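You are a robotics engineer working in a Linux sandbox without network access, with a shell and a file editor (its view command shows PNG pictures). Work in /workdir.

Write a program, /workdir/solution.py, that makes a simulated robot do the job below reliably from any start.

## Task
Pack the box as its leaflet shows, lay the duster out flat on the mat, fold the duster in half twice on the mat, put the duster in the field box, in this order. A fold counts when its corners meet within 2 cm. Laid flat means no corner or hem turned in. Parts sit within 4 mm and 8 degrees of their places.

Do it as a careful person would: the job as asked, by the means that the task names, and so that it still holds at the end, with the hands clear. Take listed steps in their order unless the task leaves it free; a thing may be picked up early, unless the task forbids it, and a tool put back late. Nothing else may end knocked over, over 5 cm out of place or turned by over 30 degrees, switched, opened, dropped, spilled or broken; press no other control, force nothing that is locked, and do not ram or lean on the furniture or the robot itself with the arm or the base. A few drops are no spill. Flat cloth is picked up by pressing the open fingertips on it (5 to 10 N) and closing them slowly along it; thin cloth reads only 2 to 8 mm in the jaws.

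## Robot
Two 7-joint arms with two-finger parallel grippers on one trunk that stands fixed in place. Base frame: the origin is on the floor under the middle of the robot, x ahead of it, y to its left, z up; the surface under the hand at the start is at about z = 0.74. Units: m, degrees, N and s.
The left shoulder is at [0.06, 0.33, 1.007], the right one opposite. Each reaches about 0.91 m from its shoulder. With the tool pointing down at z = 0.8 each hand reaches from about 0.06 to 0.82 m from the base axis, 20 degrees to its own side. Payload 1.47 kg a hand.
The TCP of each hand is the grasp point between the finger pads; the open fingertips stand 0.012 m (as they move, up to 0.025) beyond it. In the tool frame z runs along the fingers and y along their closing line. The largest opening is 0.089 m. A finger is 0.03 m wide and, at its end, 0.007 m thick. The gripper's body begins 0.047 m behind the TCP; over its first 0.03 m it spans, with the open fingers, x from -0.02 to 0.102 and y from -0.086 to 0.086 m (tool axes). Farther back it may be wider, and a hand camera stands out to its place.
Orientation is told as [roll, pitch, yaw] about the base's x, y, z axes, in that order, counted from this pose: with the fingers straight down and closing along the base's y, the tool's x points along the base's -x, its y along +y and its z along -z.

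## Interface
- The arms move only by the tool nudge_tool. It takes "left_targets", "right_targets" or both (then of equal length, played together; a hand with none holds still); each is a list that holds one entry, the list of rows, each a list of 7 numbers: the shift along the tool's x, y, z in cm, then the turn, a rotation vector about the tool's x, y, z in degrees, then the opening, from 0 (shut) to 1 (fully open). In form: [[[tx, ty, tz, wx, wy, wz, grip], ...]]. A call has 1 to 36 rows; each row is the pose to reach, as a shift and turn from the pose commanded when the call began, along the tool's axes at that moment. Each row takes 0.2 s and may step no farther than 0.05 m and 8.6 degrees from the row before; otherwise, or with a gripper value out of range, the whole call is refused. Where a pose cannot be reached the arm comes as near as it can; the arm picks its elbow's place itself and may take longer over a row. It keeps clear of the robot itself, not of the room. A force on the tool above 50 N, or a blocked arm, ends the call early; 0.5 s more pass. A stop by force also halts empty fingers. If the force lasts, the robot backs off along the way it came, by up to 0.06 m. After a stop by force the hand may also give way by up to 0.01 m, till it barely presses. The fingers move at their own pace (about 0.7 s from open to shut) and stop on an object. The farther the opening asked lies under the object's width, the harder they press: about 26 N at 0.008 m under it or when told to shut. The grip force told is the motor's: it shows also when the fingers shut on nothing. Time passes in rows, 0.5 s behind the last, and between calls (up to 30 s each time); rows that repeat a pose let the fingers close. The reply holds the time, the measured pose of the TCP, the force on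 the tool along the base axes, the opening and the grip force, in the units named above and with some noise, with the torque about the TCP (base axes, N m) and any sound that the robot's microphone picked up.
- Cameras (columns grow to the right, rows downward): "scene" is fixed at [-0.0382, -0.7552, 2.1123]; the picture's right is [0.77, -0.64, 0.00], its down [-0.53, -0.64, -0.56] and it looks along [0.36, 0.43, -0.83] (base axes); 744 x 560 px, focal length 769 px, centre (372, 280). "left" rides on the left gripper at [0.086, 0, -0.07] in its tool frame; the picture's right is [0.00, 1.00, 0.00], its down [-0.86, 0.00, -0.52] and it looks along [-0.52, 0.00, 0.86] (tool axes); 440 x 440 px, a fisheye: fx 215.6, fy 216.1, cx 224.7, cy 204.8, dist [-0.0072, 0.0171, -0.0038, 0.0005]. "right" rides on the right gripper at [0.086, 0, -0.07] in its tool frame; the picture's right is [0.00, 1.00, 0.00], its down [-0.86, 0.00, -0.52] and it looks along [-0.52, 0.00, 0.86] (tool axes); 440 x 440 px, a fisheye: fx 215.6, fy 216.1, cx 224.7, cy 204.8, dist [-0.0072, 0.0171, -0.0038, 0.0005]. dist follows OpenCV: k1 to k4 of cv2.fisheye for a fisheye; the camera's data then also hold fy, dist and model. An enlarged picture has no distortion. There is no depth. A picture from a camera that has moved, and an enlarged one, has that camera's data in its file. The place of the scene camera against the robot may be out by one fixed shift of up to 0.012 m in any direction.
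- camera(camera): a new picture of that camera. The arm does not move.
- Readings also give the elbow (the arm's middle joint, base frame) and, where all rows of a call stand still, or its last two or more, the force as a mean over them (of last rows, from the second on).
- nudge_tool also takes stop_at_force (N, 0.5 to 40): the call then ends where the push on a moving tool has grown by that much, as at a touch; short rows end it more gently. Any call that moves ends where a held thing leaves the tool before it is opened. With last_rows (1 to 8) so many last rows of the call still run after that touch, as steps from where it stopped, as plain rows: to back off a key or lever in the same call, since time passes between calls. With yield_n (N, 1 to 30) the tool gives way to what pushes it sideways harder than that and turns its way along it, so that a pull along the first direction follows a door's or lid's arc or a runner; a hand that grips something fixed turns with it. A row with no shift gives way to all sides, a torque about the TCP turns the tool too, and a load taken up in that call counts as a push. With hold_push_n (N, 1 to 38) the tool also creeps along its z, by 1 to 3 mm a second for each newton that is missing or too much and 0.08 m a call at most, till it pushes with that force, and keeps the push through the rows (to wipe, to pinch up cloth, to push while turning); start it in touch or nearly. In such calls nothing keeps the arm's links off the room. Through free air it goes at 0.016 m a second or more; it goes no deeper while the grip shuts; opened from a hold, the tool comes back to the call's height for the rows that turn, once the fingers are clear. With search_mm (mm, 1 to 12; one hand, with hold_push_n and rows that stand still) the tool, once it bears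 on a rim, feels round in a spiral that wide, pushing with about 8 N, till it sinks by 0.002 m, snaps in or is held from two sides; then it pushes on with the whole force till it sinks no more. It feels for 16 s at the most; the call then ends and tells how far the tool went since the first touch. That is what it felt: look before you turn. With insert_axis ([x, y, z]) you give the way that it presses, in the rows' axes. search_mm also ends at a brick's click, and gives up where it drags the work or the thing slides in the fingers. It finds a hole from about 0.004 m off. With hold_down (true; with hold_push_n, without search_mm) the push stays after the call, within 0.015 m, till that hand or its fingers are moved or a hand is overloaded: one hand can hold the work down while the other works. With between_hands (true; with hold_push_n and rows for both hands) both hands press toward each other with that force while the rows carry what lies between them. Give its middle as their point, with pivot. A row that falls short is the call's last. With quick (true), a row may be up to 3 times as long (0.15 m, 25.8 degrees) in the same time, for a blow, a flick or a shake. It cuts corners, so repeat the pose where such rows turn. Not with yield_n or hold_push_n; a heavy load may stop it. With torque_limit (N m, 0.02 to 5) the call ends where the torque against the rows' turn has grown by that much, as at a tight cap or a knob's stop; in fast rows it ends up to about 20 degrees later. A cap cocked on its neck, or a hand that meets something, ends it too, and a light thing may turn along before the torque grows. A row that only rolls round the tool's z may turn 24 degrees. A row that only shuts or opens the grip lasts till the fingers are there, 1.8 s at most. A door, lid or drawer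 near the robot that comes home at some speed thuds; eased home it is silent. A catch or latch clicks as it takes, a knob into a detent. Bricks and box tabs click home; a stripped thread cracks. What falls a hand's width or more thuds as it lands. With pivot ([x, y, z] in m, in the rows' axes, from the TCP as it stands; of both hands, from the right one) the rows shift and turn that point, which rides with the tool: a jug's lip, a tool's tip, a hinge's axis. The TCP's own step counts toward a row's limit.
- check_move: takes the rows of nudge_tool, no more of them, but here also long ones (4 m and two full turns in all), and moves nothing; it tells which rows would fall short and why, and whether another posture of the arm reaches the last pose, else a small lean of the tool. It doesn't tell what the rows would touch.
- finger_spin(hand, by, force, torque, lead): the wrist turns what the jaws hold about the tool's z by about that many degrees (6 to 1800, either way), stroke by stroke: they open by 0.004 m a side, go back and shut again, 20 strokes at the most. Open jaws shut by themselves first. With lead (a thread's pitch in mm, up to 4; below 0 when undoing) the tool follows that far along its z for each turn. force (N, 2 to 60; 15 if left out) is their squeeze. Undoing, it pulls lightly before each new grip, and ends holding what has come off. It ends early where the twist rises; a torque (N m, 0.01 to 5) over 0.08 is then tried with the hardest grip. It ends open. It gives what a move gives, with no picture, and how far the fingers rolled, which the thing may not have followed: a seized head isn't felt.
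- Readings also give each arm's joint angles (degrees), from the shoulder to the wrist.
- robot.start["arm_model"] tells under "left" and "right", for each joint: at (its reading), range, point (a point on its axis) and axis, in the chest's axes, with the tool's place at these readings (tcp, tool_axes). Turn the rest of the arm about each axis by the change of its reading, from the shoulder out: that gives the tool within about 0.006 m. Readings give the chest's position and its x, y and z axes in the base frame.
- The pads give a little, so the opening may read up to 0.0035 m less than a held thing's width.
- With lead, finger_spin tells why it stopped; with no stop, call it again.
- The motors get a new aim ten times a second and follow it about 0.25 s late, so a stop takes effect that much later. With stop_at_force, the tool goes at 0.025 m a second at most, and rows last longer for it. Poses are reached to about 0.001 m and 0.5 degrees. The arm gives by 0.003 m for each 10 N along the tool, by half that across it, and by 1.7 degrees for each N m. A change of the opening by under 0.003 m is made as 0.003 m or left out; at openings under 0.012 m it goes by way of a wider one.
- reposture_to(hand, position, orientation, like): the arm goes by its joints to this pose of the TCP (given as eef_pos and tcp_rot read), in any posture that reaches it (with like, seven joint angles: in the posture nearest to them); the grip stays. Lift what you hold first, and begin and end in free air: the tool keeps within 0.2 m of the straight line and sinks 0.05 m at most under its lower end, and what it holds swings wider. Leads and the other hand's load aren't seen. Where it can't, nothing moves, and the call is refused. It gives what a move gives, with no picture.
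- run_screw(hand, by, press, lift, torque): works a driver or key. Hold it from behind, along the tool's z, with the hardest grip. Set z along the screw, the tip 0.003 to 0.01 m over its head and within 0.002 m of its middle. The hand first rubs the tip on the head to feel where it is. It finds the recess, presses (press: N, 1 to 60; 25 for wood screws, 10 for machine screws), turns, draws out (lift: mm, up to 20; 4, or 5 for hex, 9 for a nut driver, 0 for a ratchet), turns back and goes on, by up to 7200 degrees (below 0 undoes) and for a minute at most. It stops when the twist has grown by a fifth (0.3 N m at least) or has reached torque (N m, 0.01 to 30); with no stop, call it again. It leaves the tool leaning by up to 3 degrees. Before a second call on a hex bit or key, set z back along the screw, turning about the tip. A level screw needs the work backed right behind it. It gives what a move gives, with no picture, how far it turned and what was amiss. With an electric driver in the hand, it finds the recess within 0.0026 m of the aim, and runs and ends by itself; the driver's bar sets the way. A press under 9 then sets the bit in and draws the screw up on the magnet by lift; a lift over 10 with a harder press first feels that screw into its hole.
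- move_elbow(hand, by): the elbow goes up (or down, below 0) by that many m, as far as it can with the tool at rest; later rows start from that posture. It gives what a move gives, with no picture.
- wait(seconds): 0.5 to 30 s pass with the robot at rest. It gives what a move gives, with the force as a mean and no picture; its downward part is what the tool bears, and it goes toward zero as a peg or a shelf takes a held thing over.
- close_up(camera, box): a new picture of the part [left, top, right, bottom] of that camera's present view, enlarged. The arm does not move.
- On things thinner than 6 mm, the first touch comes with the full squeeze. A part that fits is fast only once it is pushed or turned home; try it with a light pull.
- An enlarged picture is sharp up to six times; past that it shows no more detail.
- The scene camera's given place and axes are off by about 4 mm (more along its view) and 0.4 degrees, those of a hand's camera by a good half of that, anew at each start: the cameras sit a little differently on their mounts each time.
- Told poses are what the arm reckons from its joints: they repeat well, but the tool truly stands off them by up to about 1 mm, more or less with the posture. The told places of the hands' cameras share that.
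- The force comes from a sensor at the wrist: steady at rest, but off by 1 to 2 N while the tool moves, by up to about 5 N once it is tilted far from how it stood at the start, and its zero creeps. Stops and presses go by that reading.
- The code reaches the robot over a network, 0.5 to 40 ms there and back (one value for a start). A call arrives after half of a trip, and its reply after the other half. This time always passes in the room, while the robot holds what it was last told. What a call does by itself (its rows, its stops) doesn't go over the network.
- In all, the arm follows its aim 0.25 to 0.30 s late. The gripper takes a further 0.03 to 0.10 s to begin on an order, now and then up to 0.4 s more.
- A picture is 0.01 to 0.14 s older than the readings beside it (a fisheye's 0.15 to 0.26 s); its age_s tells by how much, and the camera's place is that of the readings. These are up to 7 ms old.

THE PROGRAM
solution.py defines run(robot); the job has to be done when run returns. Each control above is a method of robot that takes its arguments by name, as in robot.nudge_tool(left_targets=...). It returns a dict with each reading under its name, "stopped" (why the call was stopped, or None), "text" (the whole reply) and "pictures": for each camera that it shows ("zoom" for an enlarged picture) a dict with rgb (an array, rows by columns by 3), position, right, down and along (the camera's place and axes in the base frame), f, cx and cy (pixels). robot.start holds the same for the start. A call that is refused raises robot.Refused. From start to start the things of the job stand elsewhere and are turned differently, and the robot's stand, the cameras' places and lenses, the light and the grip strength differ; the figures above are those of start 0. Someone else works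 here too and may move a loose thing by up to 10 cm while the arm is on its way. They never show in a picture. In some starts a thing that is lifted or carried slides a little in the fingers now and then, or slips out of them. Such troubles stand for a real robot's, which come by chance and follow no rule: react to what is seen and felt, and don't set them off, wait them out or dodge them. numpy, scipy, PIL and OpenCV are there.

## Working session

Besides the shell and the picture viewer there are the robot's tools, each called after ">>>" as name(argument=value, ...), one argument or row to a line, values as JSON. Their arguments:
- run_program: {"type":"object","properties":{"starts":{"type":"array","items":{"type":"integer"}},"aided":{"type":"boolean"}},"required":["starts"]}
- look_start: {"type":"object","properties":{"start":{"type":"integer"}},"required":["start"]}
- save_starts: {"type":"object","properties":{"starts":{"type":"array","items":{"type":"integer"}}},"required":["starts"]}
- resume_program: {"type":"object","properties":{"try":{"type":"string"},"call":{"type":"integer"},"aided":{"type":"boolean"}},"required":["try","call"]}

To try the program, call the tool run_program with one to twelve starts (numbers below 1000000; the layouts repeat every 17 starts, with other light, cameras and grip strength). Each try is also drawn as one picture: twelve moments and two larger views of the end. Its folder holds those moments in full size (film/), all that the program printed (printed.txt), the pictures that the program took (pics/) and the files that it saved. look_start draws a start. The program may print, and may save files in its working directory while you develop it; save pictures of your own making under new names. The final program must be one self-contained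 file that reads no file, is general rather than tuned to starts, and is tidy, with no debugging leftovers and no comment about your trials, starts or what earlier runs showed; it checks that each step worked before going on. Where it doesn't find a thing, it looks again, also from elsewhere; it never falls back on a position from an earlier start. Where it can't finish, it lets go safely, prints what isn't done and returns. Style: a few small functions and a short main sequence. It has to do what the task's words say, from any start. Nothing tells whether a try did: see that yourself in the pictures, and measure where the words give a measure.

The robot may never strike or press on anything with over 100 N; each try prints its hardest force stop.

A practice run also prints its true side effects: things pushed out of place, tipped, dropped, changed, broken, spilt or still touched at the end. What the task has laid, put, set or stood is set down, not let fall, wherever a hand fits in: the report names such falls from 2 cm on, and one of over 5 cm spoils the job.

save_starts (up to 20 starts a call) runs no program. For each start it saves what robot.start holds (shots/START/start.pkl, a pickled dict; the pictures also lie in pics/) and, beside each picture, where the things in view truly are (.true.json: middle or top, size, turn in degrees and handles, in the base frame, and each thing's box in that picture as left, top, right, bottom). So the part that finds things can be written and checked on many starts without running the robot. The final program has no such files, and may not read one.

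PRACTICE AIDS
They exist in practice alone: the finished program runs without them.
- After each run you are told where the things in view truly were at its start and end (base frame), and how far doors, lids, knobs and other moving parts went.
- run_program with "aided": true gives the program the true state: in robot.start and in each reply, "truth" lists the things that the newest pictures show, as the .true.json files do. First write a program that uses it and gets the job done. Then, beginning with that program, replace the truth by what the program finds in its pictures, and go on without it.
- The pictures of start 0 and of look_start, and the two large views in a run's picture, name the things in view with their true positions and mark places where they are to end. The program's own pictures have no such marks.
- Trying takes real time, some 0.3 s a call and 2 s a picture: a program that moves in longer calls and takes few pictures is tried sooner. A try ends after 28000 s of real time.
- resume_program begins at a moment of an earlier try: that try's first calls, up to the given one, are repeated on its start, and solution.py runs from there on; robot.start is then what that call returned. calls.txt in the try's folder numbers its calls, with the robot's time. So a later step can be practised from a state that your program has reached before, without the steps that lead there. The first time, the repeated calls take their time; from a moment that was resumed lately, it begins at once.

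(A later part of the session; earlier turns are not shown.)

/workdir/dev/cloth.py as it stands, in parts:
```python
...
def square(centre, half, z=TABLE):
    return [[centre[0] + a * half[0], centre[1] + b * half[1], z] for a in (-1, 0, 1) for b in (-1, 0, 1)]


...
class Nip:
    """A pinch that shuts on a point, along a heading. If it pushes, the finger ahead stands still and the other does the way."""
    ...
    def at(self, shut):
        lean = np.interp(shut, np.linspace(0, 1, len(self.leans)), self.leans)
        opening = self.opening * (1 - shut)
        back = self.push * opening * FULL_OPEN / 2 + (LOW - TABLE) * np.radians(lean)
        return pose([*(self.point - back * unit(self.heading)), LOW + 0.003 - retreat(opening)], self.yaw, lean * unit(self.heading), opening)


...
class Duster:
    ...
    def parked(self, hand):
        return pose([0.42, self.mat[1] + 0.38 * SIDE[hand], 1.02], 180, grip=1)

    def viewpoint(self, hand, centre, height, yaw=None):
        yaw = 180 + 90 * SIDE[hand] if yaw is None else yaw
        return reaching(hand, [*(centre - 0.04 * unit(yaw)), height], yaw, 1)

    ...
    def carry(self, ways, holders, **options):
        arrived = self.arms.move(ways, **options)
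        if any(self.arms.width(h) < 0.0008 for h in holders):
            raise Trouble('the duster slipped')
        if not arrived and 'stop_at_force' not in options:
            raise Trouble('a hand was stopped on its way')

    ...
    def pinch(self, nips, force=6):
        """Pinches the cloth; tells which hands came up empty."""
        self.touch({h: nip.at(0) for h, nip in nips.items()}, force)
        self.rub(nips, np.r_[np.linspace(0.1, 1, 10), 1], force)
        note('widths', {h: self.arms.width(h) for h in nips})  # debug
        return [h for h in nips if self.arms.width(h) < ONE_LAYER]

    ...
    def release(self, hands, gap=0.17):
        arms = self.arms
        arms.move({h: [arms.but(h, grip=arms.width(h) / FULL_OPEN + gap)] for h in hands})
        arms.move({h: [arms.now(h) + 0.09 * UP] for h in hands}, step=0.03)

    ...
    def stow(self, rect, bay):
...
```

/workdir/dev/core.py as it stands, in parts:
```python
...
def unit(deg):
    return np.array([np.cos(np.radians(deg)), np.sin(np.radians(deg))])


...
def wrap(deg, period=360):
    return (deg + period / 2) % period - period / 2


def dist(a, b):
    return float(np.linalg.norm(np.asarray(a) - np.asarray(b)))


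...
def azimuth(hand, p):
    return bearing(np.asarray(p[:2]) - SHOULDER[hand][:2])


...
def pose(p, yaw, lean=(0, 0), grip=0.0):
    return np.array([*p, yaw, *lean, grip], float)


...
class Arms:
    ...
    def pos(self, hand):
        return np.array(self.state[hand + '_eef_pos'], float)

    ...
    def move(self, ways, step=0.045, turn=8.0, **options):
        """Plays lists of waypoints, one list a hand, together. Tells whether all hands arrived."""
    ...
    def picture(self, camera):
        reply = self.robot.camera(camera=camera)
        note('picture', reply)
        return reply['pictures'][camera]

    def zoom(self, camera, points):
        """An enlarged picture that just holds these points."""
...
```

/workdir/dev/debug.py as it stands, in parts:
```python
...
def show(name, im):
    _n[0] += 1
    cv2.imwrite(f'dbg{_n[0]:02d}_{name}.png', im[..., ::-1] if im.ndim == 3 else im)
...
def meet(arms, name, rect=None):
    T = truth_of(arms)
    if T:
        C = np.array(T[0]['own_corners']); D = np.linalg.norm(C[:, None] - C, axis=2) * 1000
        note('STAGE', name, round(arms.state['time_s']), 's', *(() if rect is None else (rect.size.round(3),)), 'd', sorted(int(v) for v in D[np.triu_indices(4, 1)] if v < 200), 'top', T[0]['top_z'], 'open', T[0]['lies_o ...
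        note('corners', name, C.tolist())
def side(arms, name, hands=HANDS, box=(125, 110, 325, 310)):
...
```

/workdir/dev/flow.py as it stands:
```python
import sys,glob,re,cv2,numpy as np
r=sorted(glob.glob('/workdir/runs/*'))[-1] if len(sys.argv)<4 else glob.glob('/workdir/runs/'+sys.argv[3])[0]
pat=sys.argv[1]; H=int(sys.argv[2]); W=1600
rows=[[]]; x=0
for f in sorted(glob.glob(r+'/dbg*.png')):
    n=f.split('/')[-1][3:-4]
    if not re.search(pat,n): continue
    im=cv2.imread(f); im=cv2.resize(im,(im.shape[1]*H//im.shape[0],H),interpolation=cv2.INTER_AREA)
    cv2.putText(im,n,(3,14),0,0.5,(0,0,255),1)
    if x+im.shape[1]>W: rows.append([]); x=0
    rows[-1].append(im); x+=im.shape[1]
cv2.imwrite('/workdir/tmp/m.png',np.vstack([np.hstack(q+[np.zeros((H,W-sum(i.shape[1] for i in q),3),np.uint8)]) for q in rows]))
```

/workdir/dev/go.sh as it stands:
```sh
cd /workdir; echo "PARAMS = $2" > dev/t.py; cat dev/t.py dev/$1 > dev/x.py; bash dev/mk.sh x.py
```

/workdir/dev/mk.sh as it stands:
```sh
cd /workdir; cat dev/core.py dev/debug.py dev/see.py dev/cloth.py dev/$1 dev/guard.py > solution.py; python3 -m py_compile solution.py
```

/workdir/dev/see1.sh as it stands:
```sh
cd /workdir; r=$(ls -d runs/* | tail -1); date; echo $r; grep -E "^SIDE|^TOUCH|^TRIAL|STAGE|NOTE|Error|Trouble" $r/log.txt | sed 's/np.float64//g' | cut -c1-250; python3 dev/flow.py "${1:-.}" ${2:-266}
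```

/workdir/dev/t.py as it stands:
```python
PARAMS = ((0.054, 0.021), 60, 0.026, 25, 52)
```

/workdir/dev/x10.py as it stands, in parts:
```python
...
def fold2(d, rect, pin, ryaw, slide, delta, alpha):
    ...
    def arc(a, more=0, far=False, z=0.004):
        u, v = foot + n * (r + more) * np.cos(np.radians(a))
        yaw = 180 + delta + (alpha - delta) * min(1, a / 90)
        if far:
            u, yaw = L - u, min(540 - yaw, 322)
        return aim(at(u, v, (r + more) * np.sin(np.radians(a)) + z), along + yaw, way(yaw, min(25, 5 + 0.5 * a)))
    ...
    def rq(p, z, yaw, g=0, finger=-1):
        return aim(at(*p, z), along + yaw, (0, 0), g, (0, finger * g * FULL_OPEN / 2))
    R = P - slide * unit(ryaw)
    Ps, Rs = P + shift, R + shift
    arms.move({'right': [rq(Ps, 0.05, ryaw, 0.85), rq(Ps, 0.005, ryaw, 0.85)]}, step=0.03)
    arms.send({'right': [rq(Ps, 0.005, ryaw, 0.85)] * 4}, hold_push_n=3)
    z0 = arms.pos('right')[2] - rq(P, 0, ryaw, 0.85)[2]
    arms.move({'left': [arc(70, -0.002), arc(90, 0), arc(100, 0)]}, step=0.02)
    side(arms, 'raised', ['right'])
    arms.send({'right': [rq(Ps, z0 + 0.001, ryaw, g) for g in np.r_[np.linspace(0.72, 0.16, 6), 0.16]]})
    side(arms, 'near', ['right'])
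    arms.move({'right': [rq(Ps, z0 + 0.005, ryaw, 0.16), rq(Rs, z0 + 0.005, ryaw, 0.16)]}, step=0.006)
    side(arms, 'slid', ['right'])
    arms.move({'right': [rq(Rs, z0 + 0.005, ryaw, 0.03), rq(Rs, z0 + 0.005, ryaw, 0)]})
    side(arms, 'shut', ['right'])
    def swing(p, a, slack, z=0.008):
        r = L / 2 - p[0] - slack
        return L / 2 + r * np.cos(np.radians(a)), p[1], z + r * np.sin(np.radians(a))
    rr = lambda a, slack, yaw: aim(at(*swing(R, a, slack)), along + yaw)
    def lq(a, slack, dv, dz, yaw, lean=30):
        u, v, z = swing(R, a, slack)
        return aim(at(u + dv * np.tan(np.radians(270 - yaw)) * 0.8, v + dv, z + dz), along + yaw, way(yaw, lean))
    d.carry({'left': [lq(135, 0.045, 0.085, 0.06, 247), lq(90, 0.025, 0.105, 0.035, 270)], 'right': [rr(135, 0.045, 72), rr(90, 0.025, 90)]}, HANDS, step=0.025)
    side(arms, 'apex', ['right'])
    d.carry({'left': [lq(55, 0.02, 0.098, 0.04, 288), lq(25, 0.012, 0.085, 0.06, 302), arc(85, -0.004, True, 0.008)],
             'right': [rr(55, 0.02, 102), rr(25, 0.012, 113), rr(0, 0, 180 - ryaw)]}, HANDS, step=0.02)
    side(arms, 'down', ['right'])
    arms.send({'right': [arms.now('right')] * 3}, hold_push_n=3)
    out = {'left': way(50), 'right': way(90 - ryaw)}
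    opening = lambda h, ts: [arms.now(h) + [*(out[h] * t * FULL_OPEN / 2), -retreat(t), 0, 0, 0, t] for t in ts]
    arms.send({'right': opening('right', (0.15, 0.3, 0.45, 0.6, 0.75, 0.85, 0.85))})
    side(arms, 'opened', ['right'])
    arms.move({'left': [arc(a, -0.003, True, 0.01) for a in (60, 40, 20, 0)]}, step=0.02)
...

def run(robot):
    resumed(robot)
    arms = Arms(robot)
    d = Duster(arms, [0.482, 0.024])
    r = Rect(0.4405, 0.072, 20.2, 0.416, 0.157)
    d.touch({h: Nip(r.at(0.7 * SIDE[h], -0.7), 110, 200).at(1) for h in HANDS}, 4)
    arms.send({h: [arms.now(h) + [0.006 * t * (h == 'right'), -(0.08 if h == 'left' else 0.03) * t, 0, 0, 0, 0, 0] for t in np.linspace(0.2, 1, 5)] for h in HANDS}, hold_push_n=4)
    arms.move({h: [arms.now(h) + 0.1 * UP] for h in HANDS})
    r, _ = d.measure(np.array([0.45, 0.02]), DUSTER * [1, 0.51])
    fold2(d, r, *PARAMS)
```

View /workdir/tmp/m.png

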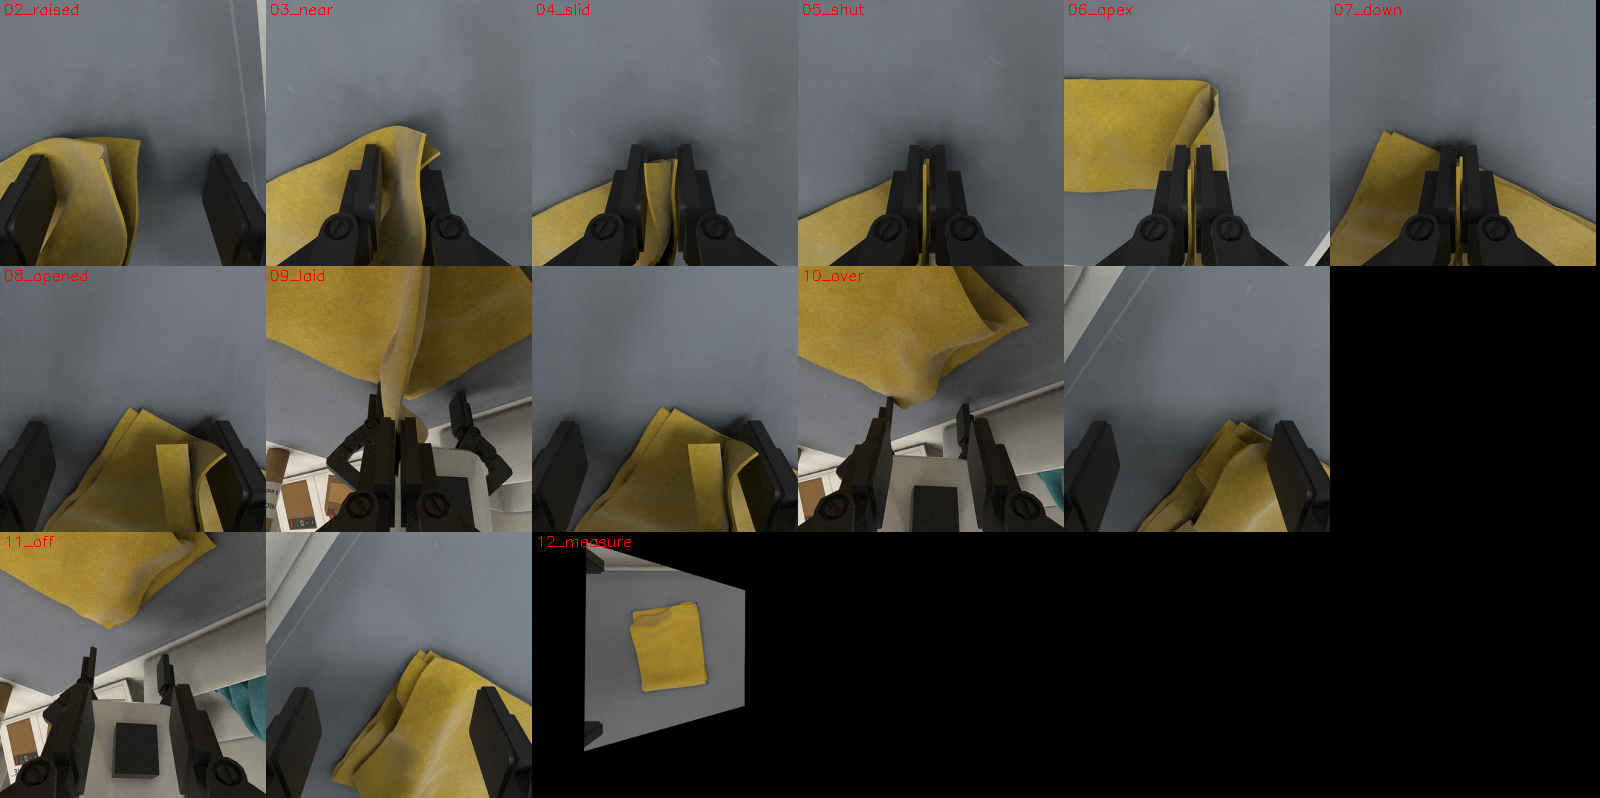

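```bash
cd /workdir/dev; python3 - <<'EOF'
s=open('x10.py').read()
s=s.replace("u, yaw = L - u, min(540 - yaw, 322)","u, yaw = L - u, min(540 - yaw, azimuth('left', at(L - u, v)) + 332 - along)")
s=s.replace("lq(25, 0.012, 0.085, 0.06, 302)","lq(25, 0.012, 0.085, 0.06, 293)")
s=s.replace("    side(arms, 'near', ['right'])\n","").replace("    side(arms, 'slid', ['right'])\n","").replace("    side(arms, 'apex', ['right'])\n","").replace("    side(arms, 'raised', ['right'])\n","")
s=s.replace("    fold2(d, r, *PARAMS)","    stow(d, fold2(d, r, *PARAMS), [0.343, 0.024 - 0.445])")
s=s.replace("def run(robot):","""def stow(d, rect, bay):
    arms = d.arms
    along = wrap(rect.angle, 180)
    p = rect.centre - (rect.size[0] / 2 - 0.006) * unit(along)
    arms.move({'left': [d.parked('left')]}, quick=True)
    d.pinch({'right': Nip(p + 0.024 * unit(along), along, 90, 0.55, True)}, 8)
    side(arms, 'crease', ['right'])
    c = rect.centre + 0.03 * unit(along)
    watch = lambda p: arms.move({'left': [pose([p[0] + 0.08, p[1] + 0.25, 0.95], 270, (0, -25), 1)]}, quick=True)
    def snap(name):
        pic = arms.picture('left')
        show(name, pic['rgb'][60:330, 85:355])
        meet(arms, name)
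    way = [pose([*(c + dist(c, arms.pos('right')[:2]) * unit(180 + a)), 0.82], 90 + a) for a in np.linspace(along, 90, 7)]
    d.carry({'right': way + [pose([bay[0], bay[1] + 0.2, 0.84], 180)]}, ['right'], step=0.025)
    watch([bay[0], bay[1] + 0.2]); snap('turned')
    d.carry({'right': [pose([bay[0], bay[1] + 0.12, 0.85], 180, (10, 0)), pose([bay[0], bay[1], 0.85], 180, (10, 0))]}, ['right'], step=0.025)
    watch([bay[0], bay[1] + 0.05]); snap('wall')
    d.carry({'right': [pose([bay[0], bay[1] - 0.06, 0.83], 180, (10, 0))]}, ['right'], step=0.015)
    snap('off')
    d.carry({'right': [pose([bay[0], bay[1] - 0.088, 0.779], 180, (10, 0))]}, ['right'], step=0.015)
    snap('in')
    d.release(['right'])
    arms.move({'left': [d.parked('left')], 'right': [d.viewpoint('right', np.array(bay), 1.0, 90)]}, quick=True)
    show('end', arms.zoom('right', square(bay, (0.14, 0.16)))['rgb'])
    meet(arms, 'stowed')


def run(robot):""")
open('x10.py','w').write(s)
EOF
bash go.sh x10.py "((0.054, 0.021), 60, 0.026, 25, 52)"
```

```text
(no output)
```

>>> resume_program(
  try="020_start4",
  call=83,
  aided=true,
)

```text
start 4: the program ran to its end; ended at 247 s after 74 calls; force stops 0; side effects: none; picture: runs/036_start4/film.png
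truly, at the start (base frame, m): flight pack middle [0.573, -0.399, 0.795], turned -76.0 degrees; flight pack middle [0.629, -0.392, 0.795], turned -90.0 degrees; glue bottle middle [0.649, -0.498, 0.791], turned 60.0 degrees; propeller tube middle [0.657, -0.307, 0.807], turned -171.0 degrees; cell checker middle [0.582, -0.488, 0.778], turned 131.0 degrees; duster middle [0.688, 0.021, 0.763], its own corners [[0.624, 0.107, 0.741], [0.597, 0.017, 0.748], [0.799, -0.068, 0.741], [0.64, 0.078, 0.784]], 18% lying open; mat top [0.482, 0.024, 0.74], turned -90.0 degrees; field box top [0.343, -0.421, 0.746], turned -90.0 degrees; field box middle [0.375, -0.421, 0.763], turned -90.0 degrees; field box leaflet middle [0.861, -0.318, 0.873], turned -95.0 degrees; teal t-shirt middle [0.881, 0.114, 0.779], its own corners (two of the hem, then the upper outer ends) [[0.8, 0.119, 0.746], [0.876, 0.137, 0.745], [0.897, 0.015, 0.745], [0.82, 0.187, 0.747]], the middle of its top edge [0.973, 0.061, 0.746], 17% lying open; laundry tub middle [0.872, 0.104, 0.782], turned -90.0 degrees; folded teal t-shirt middle [0.378, 0.461, 0.771], turned -89.0 degrees; folded teal t-shirt middle [0.376, 0.453, 0.75], turned -91.0 degrees
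truly, at the end (base frame, m): flight pack middle [0.573, -0.399, 0.795], turned -76.0 degrees; flight pack middle [0.629, -0.392, 0.795], turned -90.0 degrees; glue bottle middle [0.649, -0.498, 0.791], turned 60.0 degrees; propeller tube middle [0.657, -0.307, 0.807], turned -171.0 degrees; cell checker middle [0.582, -0.488, 0.778], turned 131.0 degrees; duster middle [0.359, -0.425, 0.75], its own corners [[0.441, -0.34, 0.763], [0.441, -0.341, 0.768], [0.434, -0.321, 0.747], [0.433, -0.343, 0.766]], 26% lying open; mat top [0.482, 0.024, 0.74], turned -90.0 degrees; field box top [0.343, -0.421, 0.746], turned -90.0 degrees; field box middle [0.375, -0.421, 0.763], turned -90.0 degrees; folded teal t-shirt middle [0.378, 0.461, 0.771], turned -89.0 degrees; folded teal t-shirt middle [0.376, 0.453, 0.75], turned -91.0 degrees; charging chart middle [0.243, -0.764, 0.873], turned 0.0 degrees
```

```bash
cd /workdir; bash dev/see1.sh '^(0[2-9]|1)' 320; grep ^corners runs/036*/log.txt
```

```text
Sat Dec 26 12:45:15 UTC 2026
runs/036_start4
SIDE T [ 0.269 -0.094  0.74 ] K [0.238 0.061 0.74 ] along 11.182645392846382 far [ 0.666 -0.015  0.74 ]
SIDE shift [0.002 0.006]
SIDE shut {'left': 0.0024, 'right': 0.0027} [[0.666, -0.014, 0.741], [0.662, -0.018, 0.744], [0.302, -0.107, 0.778], [0.303, -0.1, 0.766]]
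SIDE down {'left': 0.0024, 'right': 0.0027} [[0.668, -0.012, 0.741], [0.663, -0.016, 0.745], [0.644, -0.044, 0.778], [0.64, -0.04, 0.765]]
SIDE opened {'left': 0.0024, 'right': 0.0756} [[0.667, -0.013, 0.741], [0.663, -0.017, 0.743], [0.678, 0.02, 0.755], [0.657, -0.016, 0.765]]
SIDE laid {'left': 0.0024, 'right': 0.0756} [[0.667, -0.014, 0.741], [0.663, -0.018, 0.744], [0.682, 0.01, 0.741], [0.661, -0.009, 0.757]]
SIDE over {'left': 0.0396, 'right': 0.0756} [[0.667, -0.015, 0.741], [0.663, -0.019, 0.744], [0.684, 0.008, 0.741], [0.663, -0.009, 0.757]]
SIDE off {'left': 0.0396, 'right': 0.0756} [[0.672, -0.011, 0.741], [0.667, -0.016, 0.744], [0.687, 0.011, 0.741], [0.667, -0.006, 0.757]]
STAGE fold 218 s [0.212 0.163] d [7, 16, 17, 26, 30, 33] top 0.764 open 0.27
  NOTE ['the left forearm leant on something, up to 34 N', 'stops so far: 1', 'stopped in row 5 (left hand): the arm was blocked; the commanded pose is now the measured one']
  NOTE ['the left forearm leant on something, up to 14 N', 'stops so far: 1']
  NOTE ['the left forearm leant on something, up to 15 N', 'stops so far: 1']
  NOTE ['the left forearm leant on something, up to 6 N', 'stops so far: 1']
  NOTE ['the left forearm leant on something, up to 5 N', 'stops so far: 1']
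SIDE crease {'left': 0.0888, 'right': 0.0092} [[0.672, -0.012, 0.741], [0.667, -0.016, 0.744], [0.688, 0.01, 0.741], [0.666, -0.006, 0.757]]
  NOTE ['the left forearm leant on something, up to 16 N', 'stops so far: 1']
  NOTE ['the left forearm leant on something, up to 5 N', 'stops so far: 1']
STAGE turned 236 s d [6, 18, 19, 26, 32, 33] top 0.834 open 0.21
  NOTE ['stops so far: 1']
  NOTE ['stops so far: 1']
STAGE wall 240 s d [8, 19, 26, 26, 32, 41] top 0.856 open 0.21
  NOTE ['stops so far: 1']
STAGE off 241 s d [5, 7, 8, 25, 28, 29] top 0.834 open 0.23
  NOTE ['stops so far: 1']
STAGE in 243 s d [5, 8, 9, 25, 29, 29] top 0.791 open 0.24
  NOTE ['stops so far: 1']
  NOTE ['stops so far: 1']
  NOTE ['the left forearm leant on something, up to 64 N', 'hardest press of base, trunk or arm so far: 37 N', 'stops so far: 2', 'stopped in row 6 (left hand): the arm was blocked (forearm on something outside); the commanded pose is now the measure
STAGE stowed 247 s d [5, 8, 9, 25, 29, 29] top 0.775 open 0.26
corners fold [[0.672, -0.011, 0.741], [0.667, -0.016, 0.744], [0.687, 0.011, 0.741], [0.667, -0.006, 0.757]]
corners turned [[0.488, -0.145, 0.742], [0.488, -0.151, 0.745], [0.482, -0.119, 0.741], [0.475, -0.147, 0.757]]
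corners wall [[0.455, -0.277, 0.766], [0.458, -0.275, 0.774], [0.439, -0.273, 0.755], [0.443, -0.271, 0.796]]
corners off [[0.441, -0.332, 0.763], [0.441, -0.334, 0.768], [0.434, -0.314, 0.747], [0.434, -0.336, 0.765]]
corners in [[0.441, -0.34, 0.763], [0.441, -0.341, 0.768], [0.434, -0.321, 0.747], [0.433, -0.343, 0.766]]
corners stowed [[0.441, -0.34, 0.763], [0.441, -0.341, 0.768], [0.434, -0.321, 0.747], [0.433, -0.343, 0.766]]
```

View /workdir/tmp/m.png

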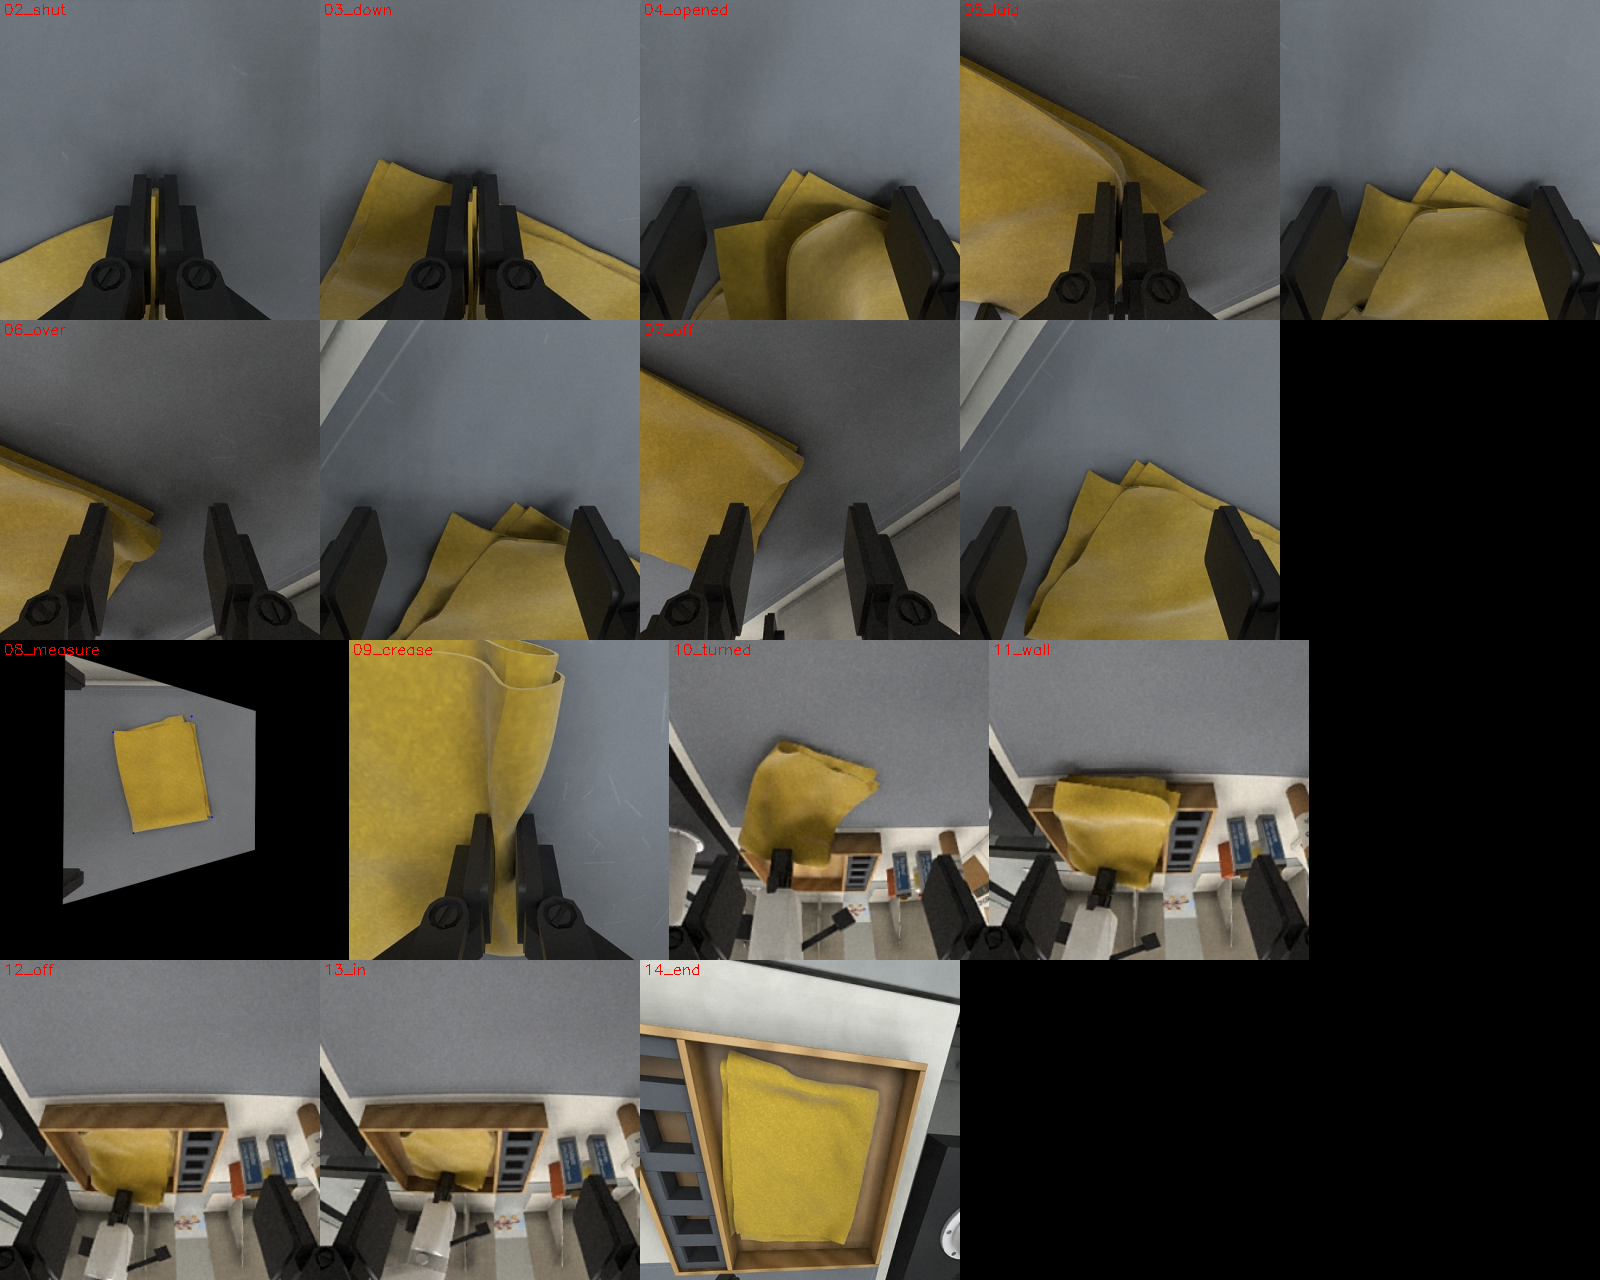

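```bash
cd /workdir; grep -E "rows|NOTE" runs/036_start4/log.txt | cut -c1-135 | tail -42
```

```text
  [119s sim 193.0] 6 rows l [0.3669, -0.0019, 0.8572] [-0.4, -25.0, -116.5] F [-0.2, 0.1, 0.0] w 0.0024 e [0.21, 0.41, 1.25] q7 111 | r
  [123s sim 193.9] 2 rows l [0.3669, -0.002, 0.8573] [-0.4, -25.0, -116.5] F [-0.1, 0.1, 0.1] w 0.0024 e [0.21, 0.41, 1.25] q7 111 | r 
  [138s sim 196.3] 9 rows l [0.445, 0.0584, 0.9409] [0.3, -30.1, -79.1] F [0.0, -0.2, -0.1] w 0.0024 e [0.13, 0.44, 1.27] q7 134 | r [0
  [155s sim 199.5] 13 rows l [0.5588, 0.0533, 0.8584] [-0.1, -24.9, -57.3] F [0.0, -0.2, -0.2] w 0.0024 e [0.22, 0.35, 1.26] q7 153 | r
  [161s sim 200.7] 3 rows l [0.5586, 0.0535, 0.8585] [-0.1, -25.0, -57.3] F [0.0, 0.0, -0.2] w 0.0024 e [0.22, 0.35, 1.26] q7 153 | r [
  [170s sim 202.7] 7 rows l [0.5587, 0.0536, 0.8585] [-0.1, -25.0, -57.3] F [0.0, 0.0, -0.1] w 0.0024 e [0.22, 0.35, 1.26] q7 153 | r [
  [182s sim 204.8] 8 rows l [0.6175, 0.1078, 0.775] [0.1, -5.1, -49.9] F [-0.3, -0.4, 0.5] w 0.0024 e [0.29, 0.33, 1.2] q7 169 | r [0.6
  [190s sim 206.3] 4 rows l [0.6268, 0.125, 0.7728] [0.1, -5.1, -49.9] F [-0.2, -0.1, -0.1] w 0.0396 e [0.29, 0.34, 1.19] q7 167 | r [0
  [195s sim 207.6] 4 rows l [0.6377, 0.144, 0.7811] [0.1, -5.1, -49.9] F [0.0, 0.0, 0.0] w 0.0396 e [0.29, 0.35, 1.19] q7 164 | r [0.67
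  [204s sim 209.9] 8 rows l [0.6374, 0.1439, 0.7813] [0.2, -5.1, -49.9] F [-0.1, 0.1, -0.2] w 0.0396 e [0.29, 0.35, 1.19] q7 164 | r [0
  [207s sim 211.0] 2 rows l [0.638, 0.1445, 0.8415] [0.2, -5.2, -49.9] F [0.0, 0.1, 0.0] w 0.0396 e [0.27, 0.35, 1.22] q7 162 | r [0.67
  [211s sim 213.7] 6 rows l [0.5518, 0.0827, 1.0047] [-0.4, -0.1, -90.1] F [-0.2, 0.0, -0.1] w 0.0888 e [0.21, 0.34, 1.26] q7 131 | r [
  [215s sim 216.9] 9 rows l [0.5518, 0.0109, 1.0039] [0.0, -0.2, 108.1] F [-0.2, -0.1, -0.1] w 0.0888 e [0.29, 0.34, 1.19] q7 -12 | r [
  [216s sim 217.7] 1 rows l [0.552, 0.0027, 1.0047] [0.1, -0.1, 89.7] F [-0.1, 0.1, 0.0] w 0.0888 e [0.3, 0.34, 1.18] q7 -29 | r [0.420
  [220s sim 219.7] 5 rows l [0.4271, 0.3803, 1.0188] [0.0, 1.0, 174.7] F [-0.2, -1.4, 0.0] w 0.0888 e [0.04, 0.55, 1.21] q7 25 | r [0.4
  NOTE ['the left forearm leant on something, up to 34 N', 'stops so far: 1', 'stopped in row 5 (left hand): the arm was blocked; the c
  [223s sim 221.3] 5 rows l [0.4271, 0.3807, 1.0184] [0.0, 1.0, 174.8] F [-0.3, -0.1, -0.1] w 0.0888 e [0.04, 0.55, 1.21] q7 25 | r [0.
  NOTE ['the left forearm leant on something, up to 14 N', 'stops so far: 1']
  [225s sim 222.5] 3 rows l [0.4271, 0.3806, 1.0185] [0.0, 1.0, 174.8] F [-0.2, -0.2, 0.0] w 0.0888 e [0.04, 0.55, 1.21] q7 25 | r [0.4
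  NOTE ['the left forearm leant on something, up to 15 N', 'stops so far: 1']
  [232s sim 223.8] 4 rows l [0.4271, 0.3806, 1.0185] [0.0, 1.0, 174.8] F [-0.2, -0.1, 0.0] w 0.0888 e [0.04, 0.55, 1.21] q7 25 | r [0.4
  NOTE ['the left forearm leant on something, up to 6 N', 'stops so far: 1']
  [248s sim 227.1] 11 rows l [0.427, 0.3807, 1.0185] [0.0, 1.0, 174.8] F [-0.2, -0.1, 0.0] w 0.0888 e [0.04, 0.55, 1.21] q7 25 | r [0.4
  NOTE ['the left forearm leant on something, up to 5 N', 'stops so far: 1']
  [284s sim 233.1] 27 rows l [0.4271, 0.3809, 1.0186] [0.0, 1.0, 174.9] F [-0.3, -0.1, 0.0] w 0.0888 e [0.04, 0.55, 1.21] q7 25 | r [0.
  NOTE ['the left forearm leant on something, up to 16 N', 'stops so far: 1']
  [298s sim 235.7] 6 rows l [0.4229, 0.0291, 0.9506] [-0.2, -25.1, -90.1] F [0.0, 0.0, 0.1] w 0.0888 e [0.11, 0.38, 1.3] q7 116 | r [0.
  NOTE ['the left forearm leant on something, up to 5 N', 'stops so far: 1']
  [315s sim 238.1] 9 rows l [0.4229, 0.0293, 0.9506] [-0.2, -25.1, -90.1] F [-0.1, 0.0, -0.1] w 0.0888 e [0.11, 0.38, 1.3] q7 116 | r [
  NOTE ['stops so far: 1']
  [323s sim 239.8] 2 rows l [0.4241, -0.1201, 0.951] [0.1, -25.0, -90.1] F [-0.2, 0.0, 0.0] w 0.0888 e [0.08, 0.2, 1.27] q7 105 | r [0.
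  NOTE ['stops so far: 1']
  [336s sim 241.4] 5 rows l [0.4241, -0.1202, 0.951] [0.1, -25.0, -90.1] F [-0.1, 0.1, 0.1] w 0.0888 e [0.08, 0.2, 1.27] q7 105 | r [0.
  NOTE ['stops so far: 1']
  [346s sim 242.8] 4 rows l [0.424, -0.1202, 0.951] [0.1, -25.0, -90.1] F [0.0, 0.1, 0.0] w 0.0888 e [0.08, 0.2, 1.27] q7 105 | r [0.34
  NOTE ['stops so far: 1']
  [353s sim 243.8] 1 rows l [0.4241, -0.1203, 0.951] [0.1, -25.0, -90.1] F [-0.1, 0.1, 0.2] w 0.0888 e [0.08, 0.2, 1.27] q7 105 | r [0.
  NOTE ['stops so far: 1']
  [357s sim 245.0] 3 rows l [0.424, -0.1204, 0.9511] [0.1, -25.0, -90.1] F [-0.1, 0.1, 0.1] w 0.0888 e [0.08, 0.2, 1.27] q7 105 | r [0.
  NOTE ['stops so far: 1']
  [360s sim 247.2] 6 rows l [0.4203, 0.3606, 1.0127] [2.5, 0.1, -172.9] F [0.0, 1.0, 0.4] w 0.0888 e [0.04, 0.55, 1.2] q7 39 | r [0.344
  NOTE ['the left forearm leant on something, up to 64 N', 'hardest press of base, trunk or arm so far: 37 N', 'stops so far: 2', 'stop
```

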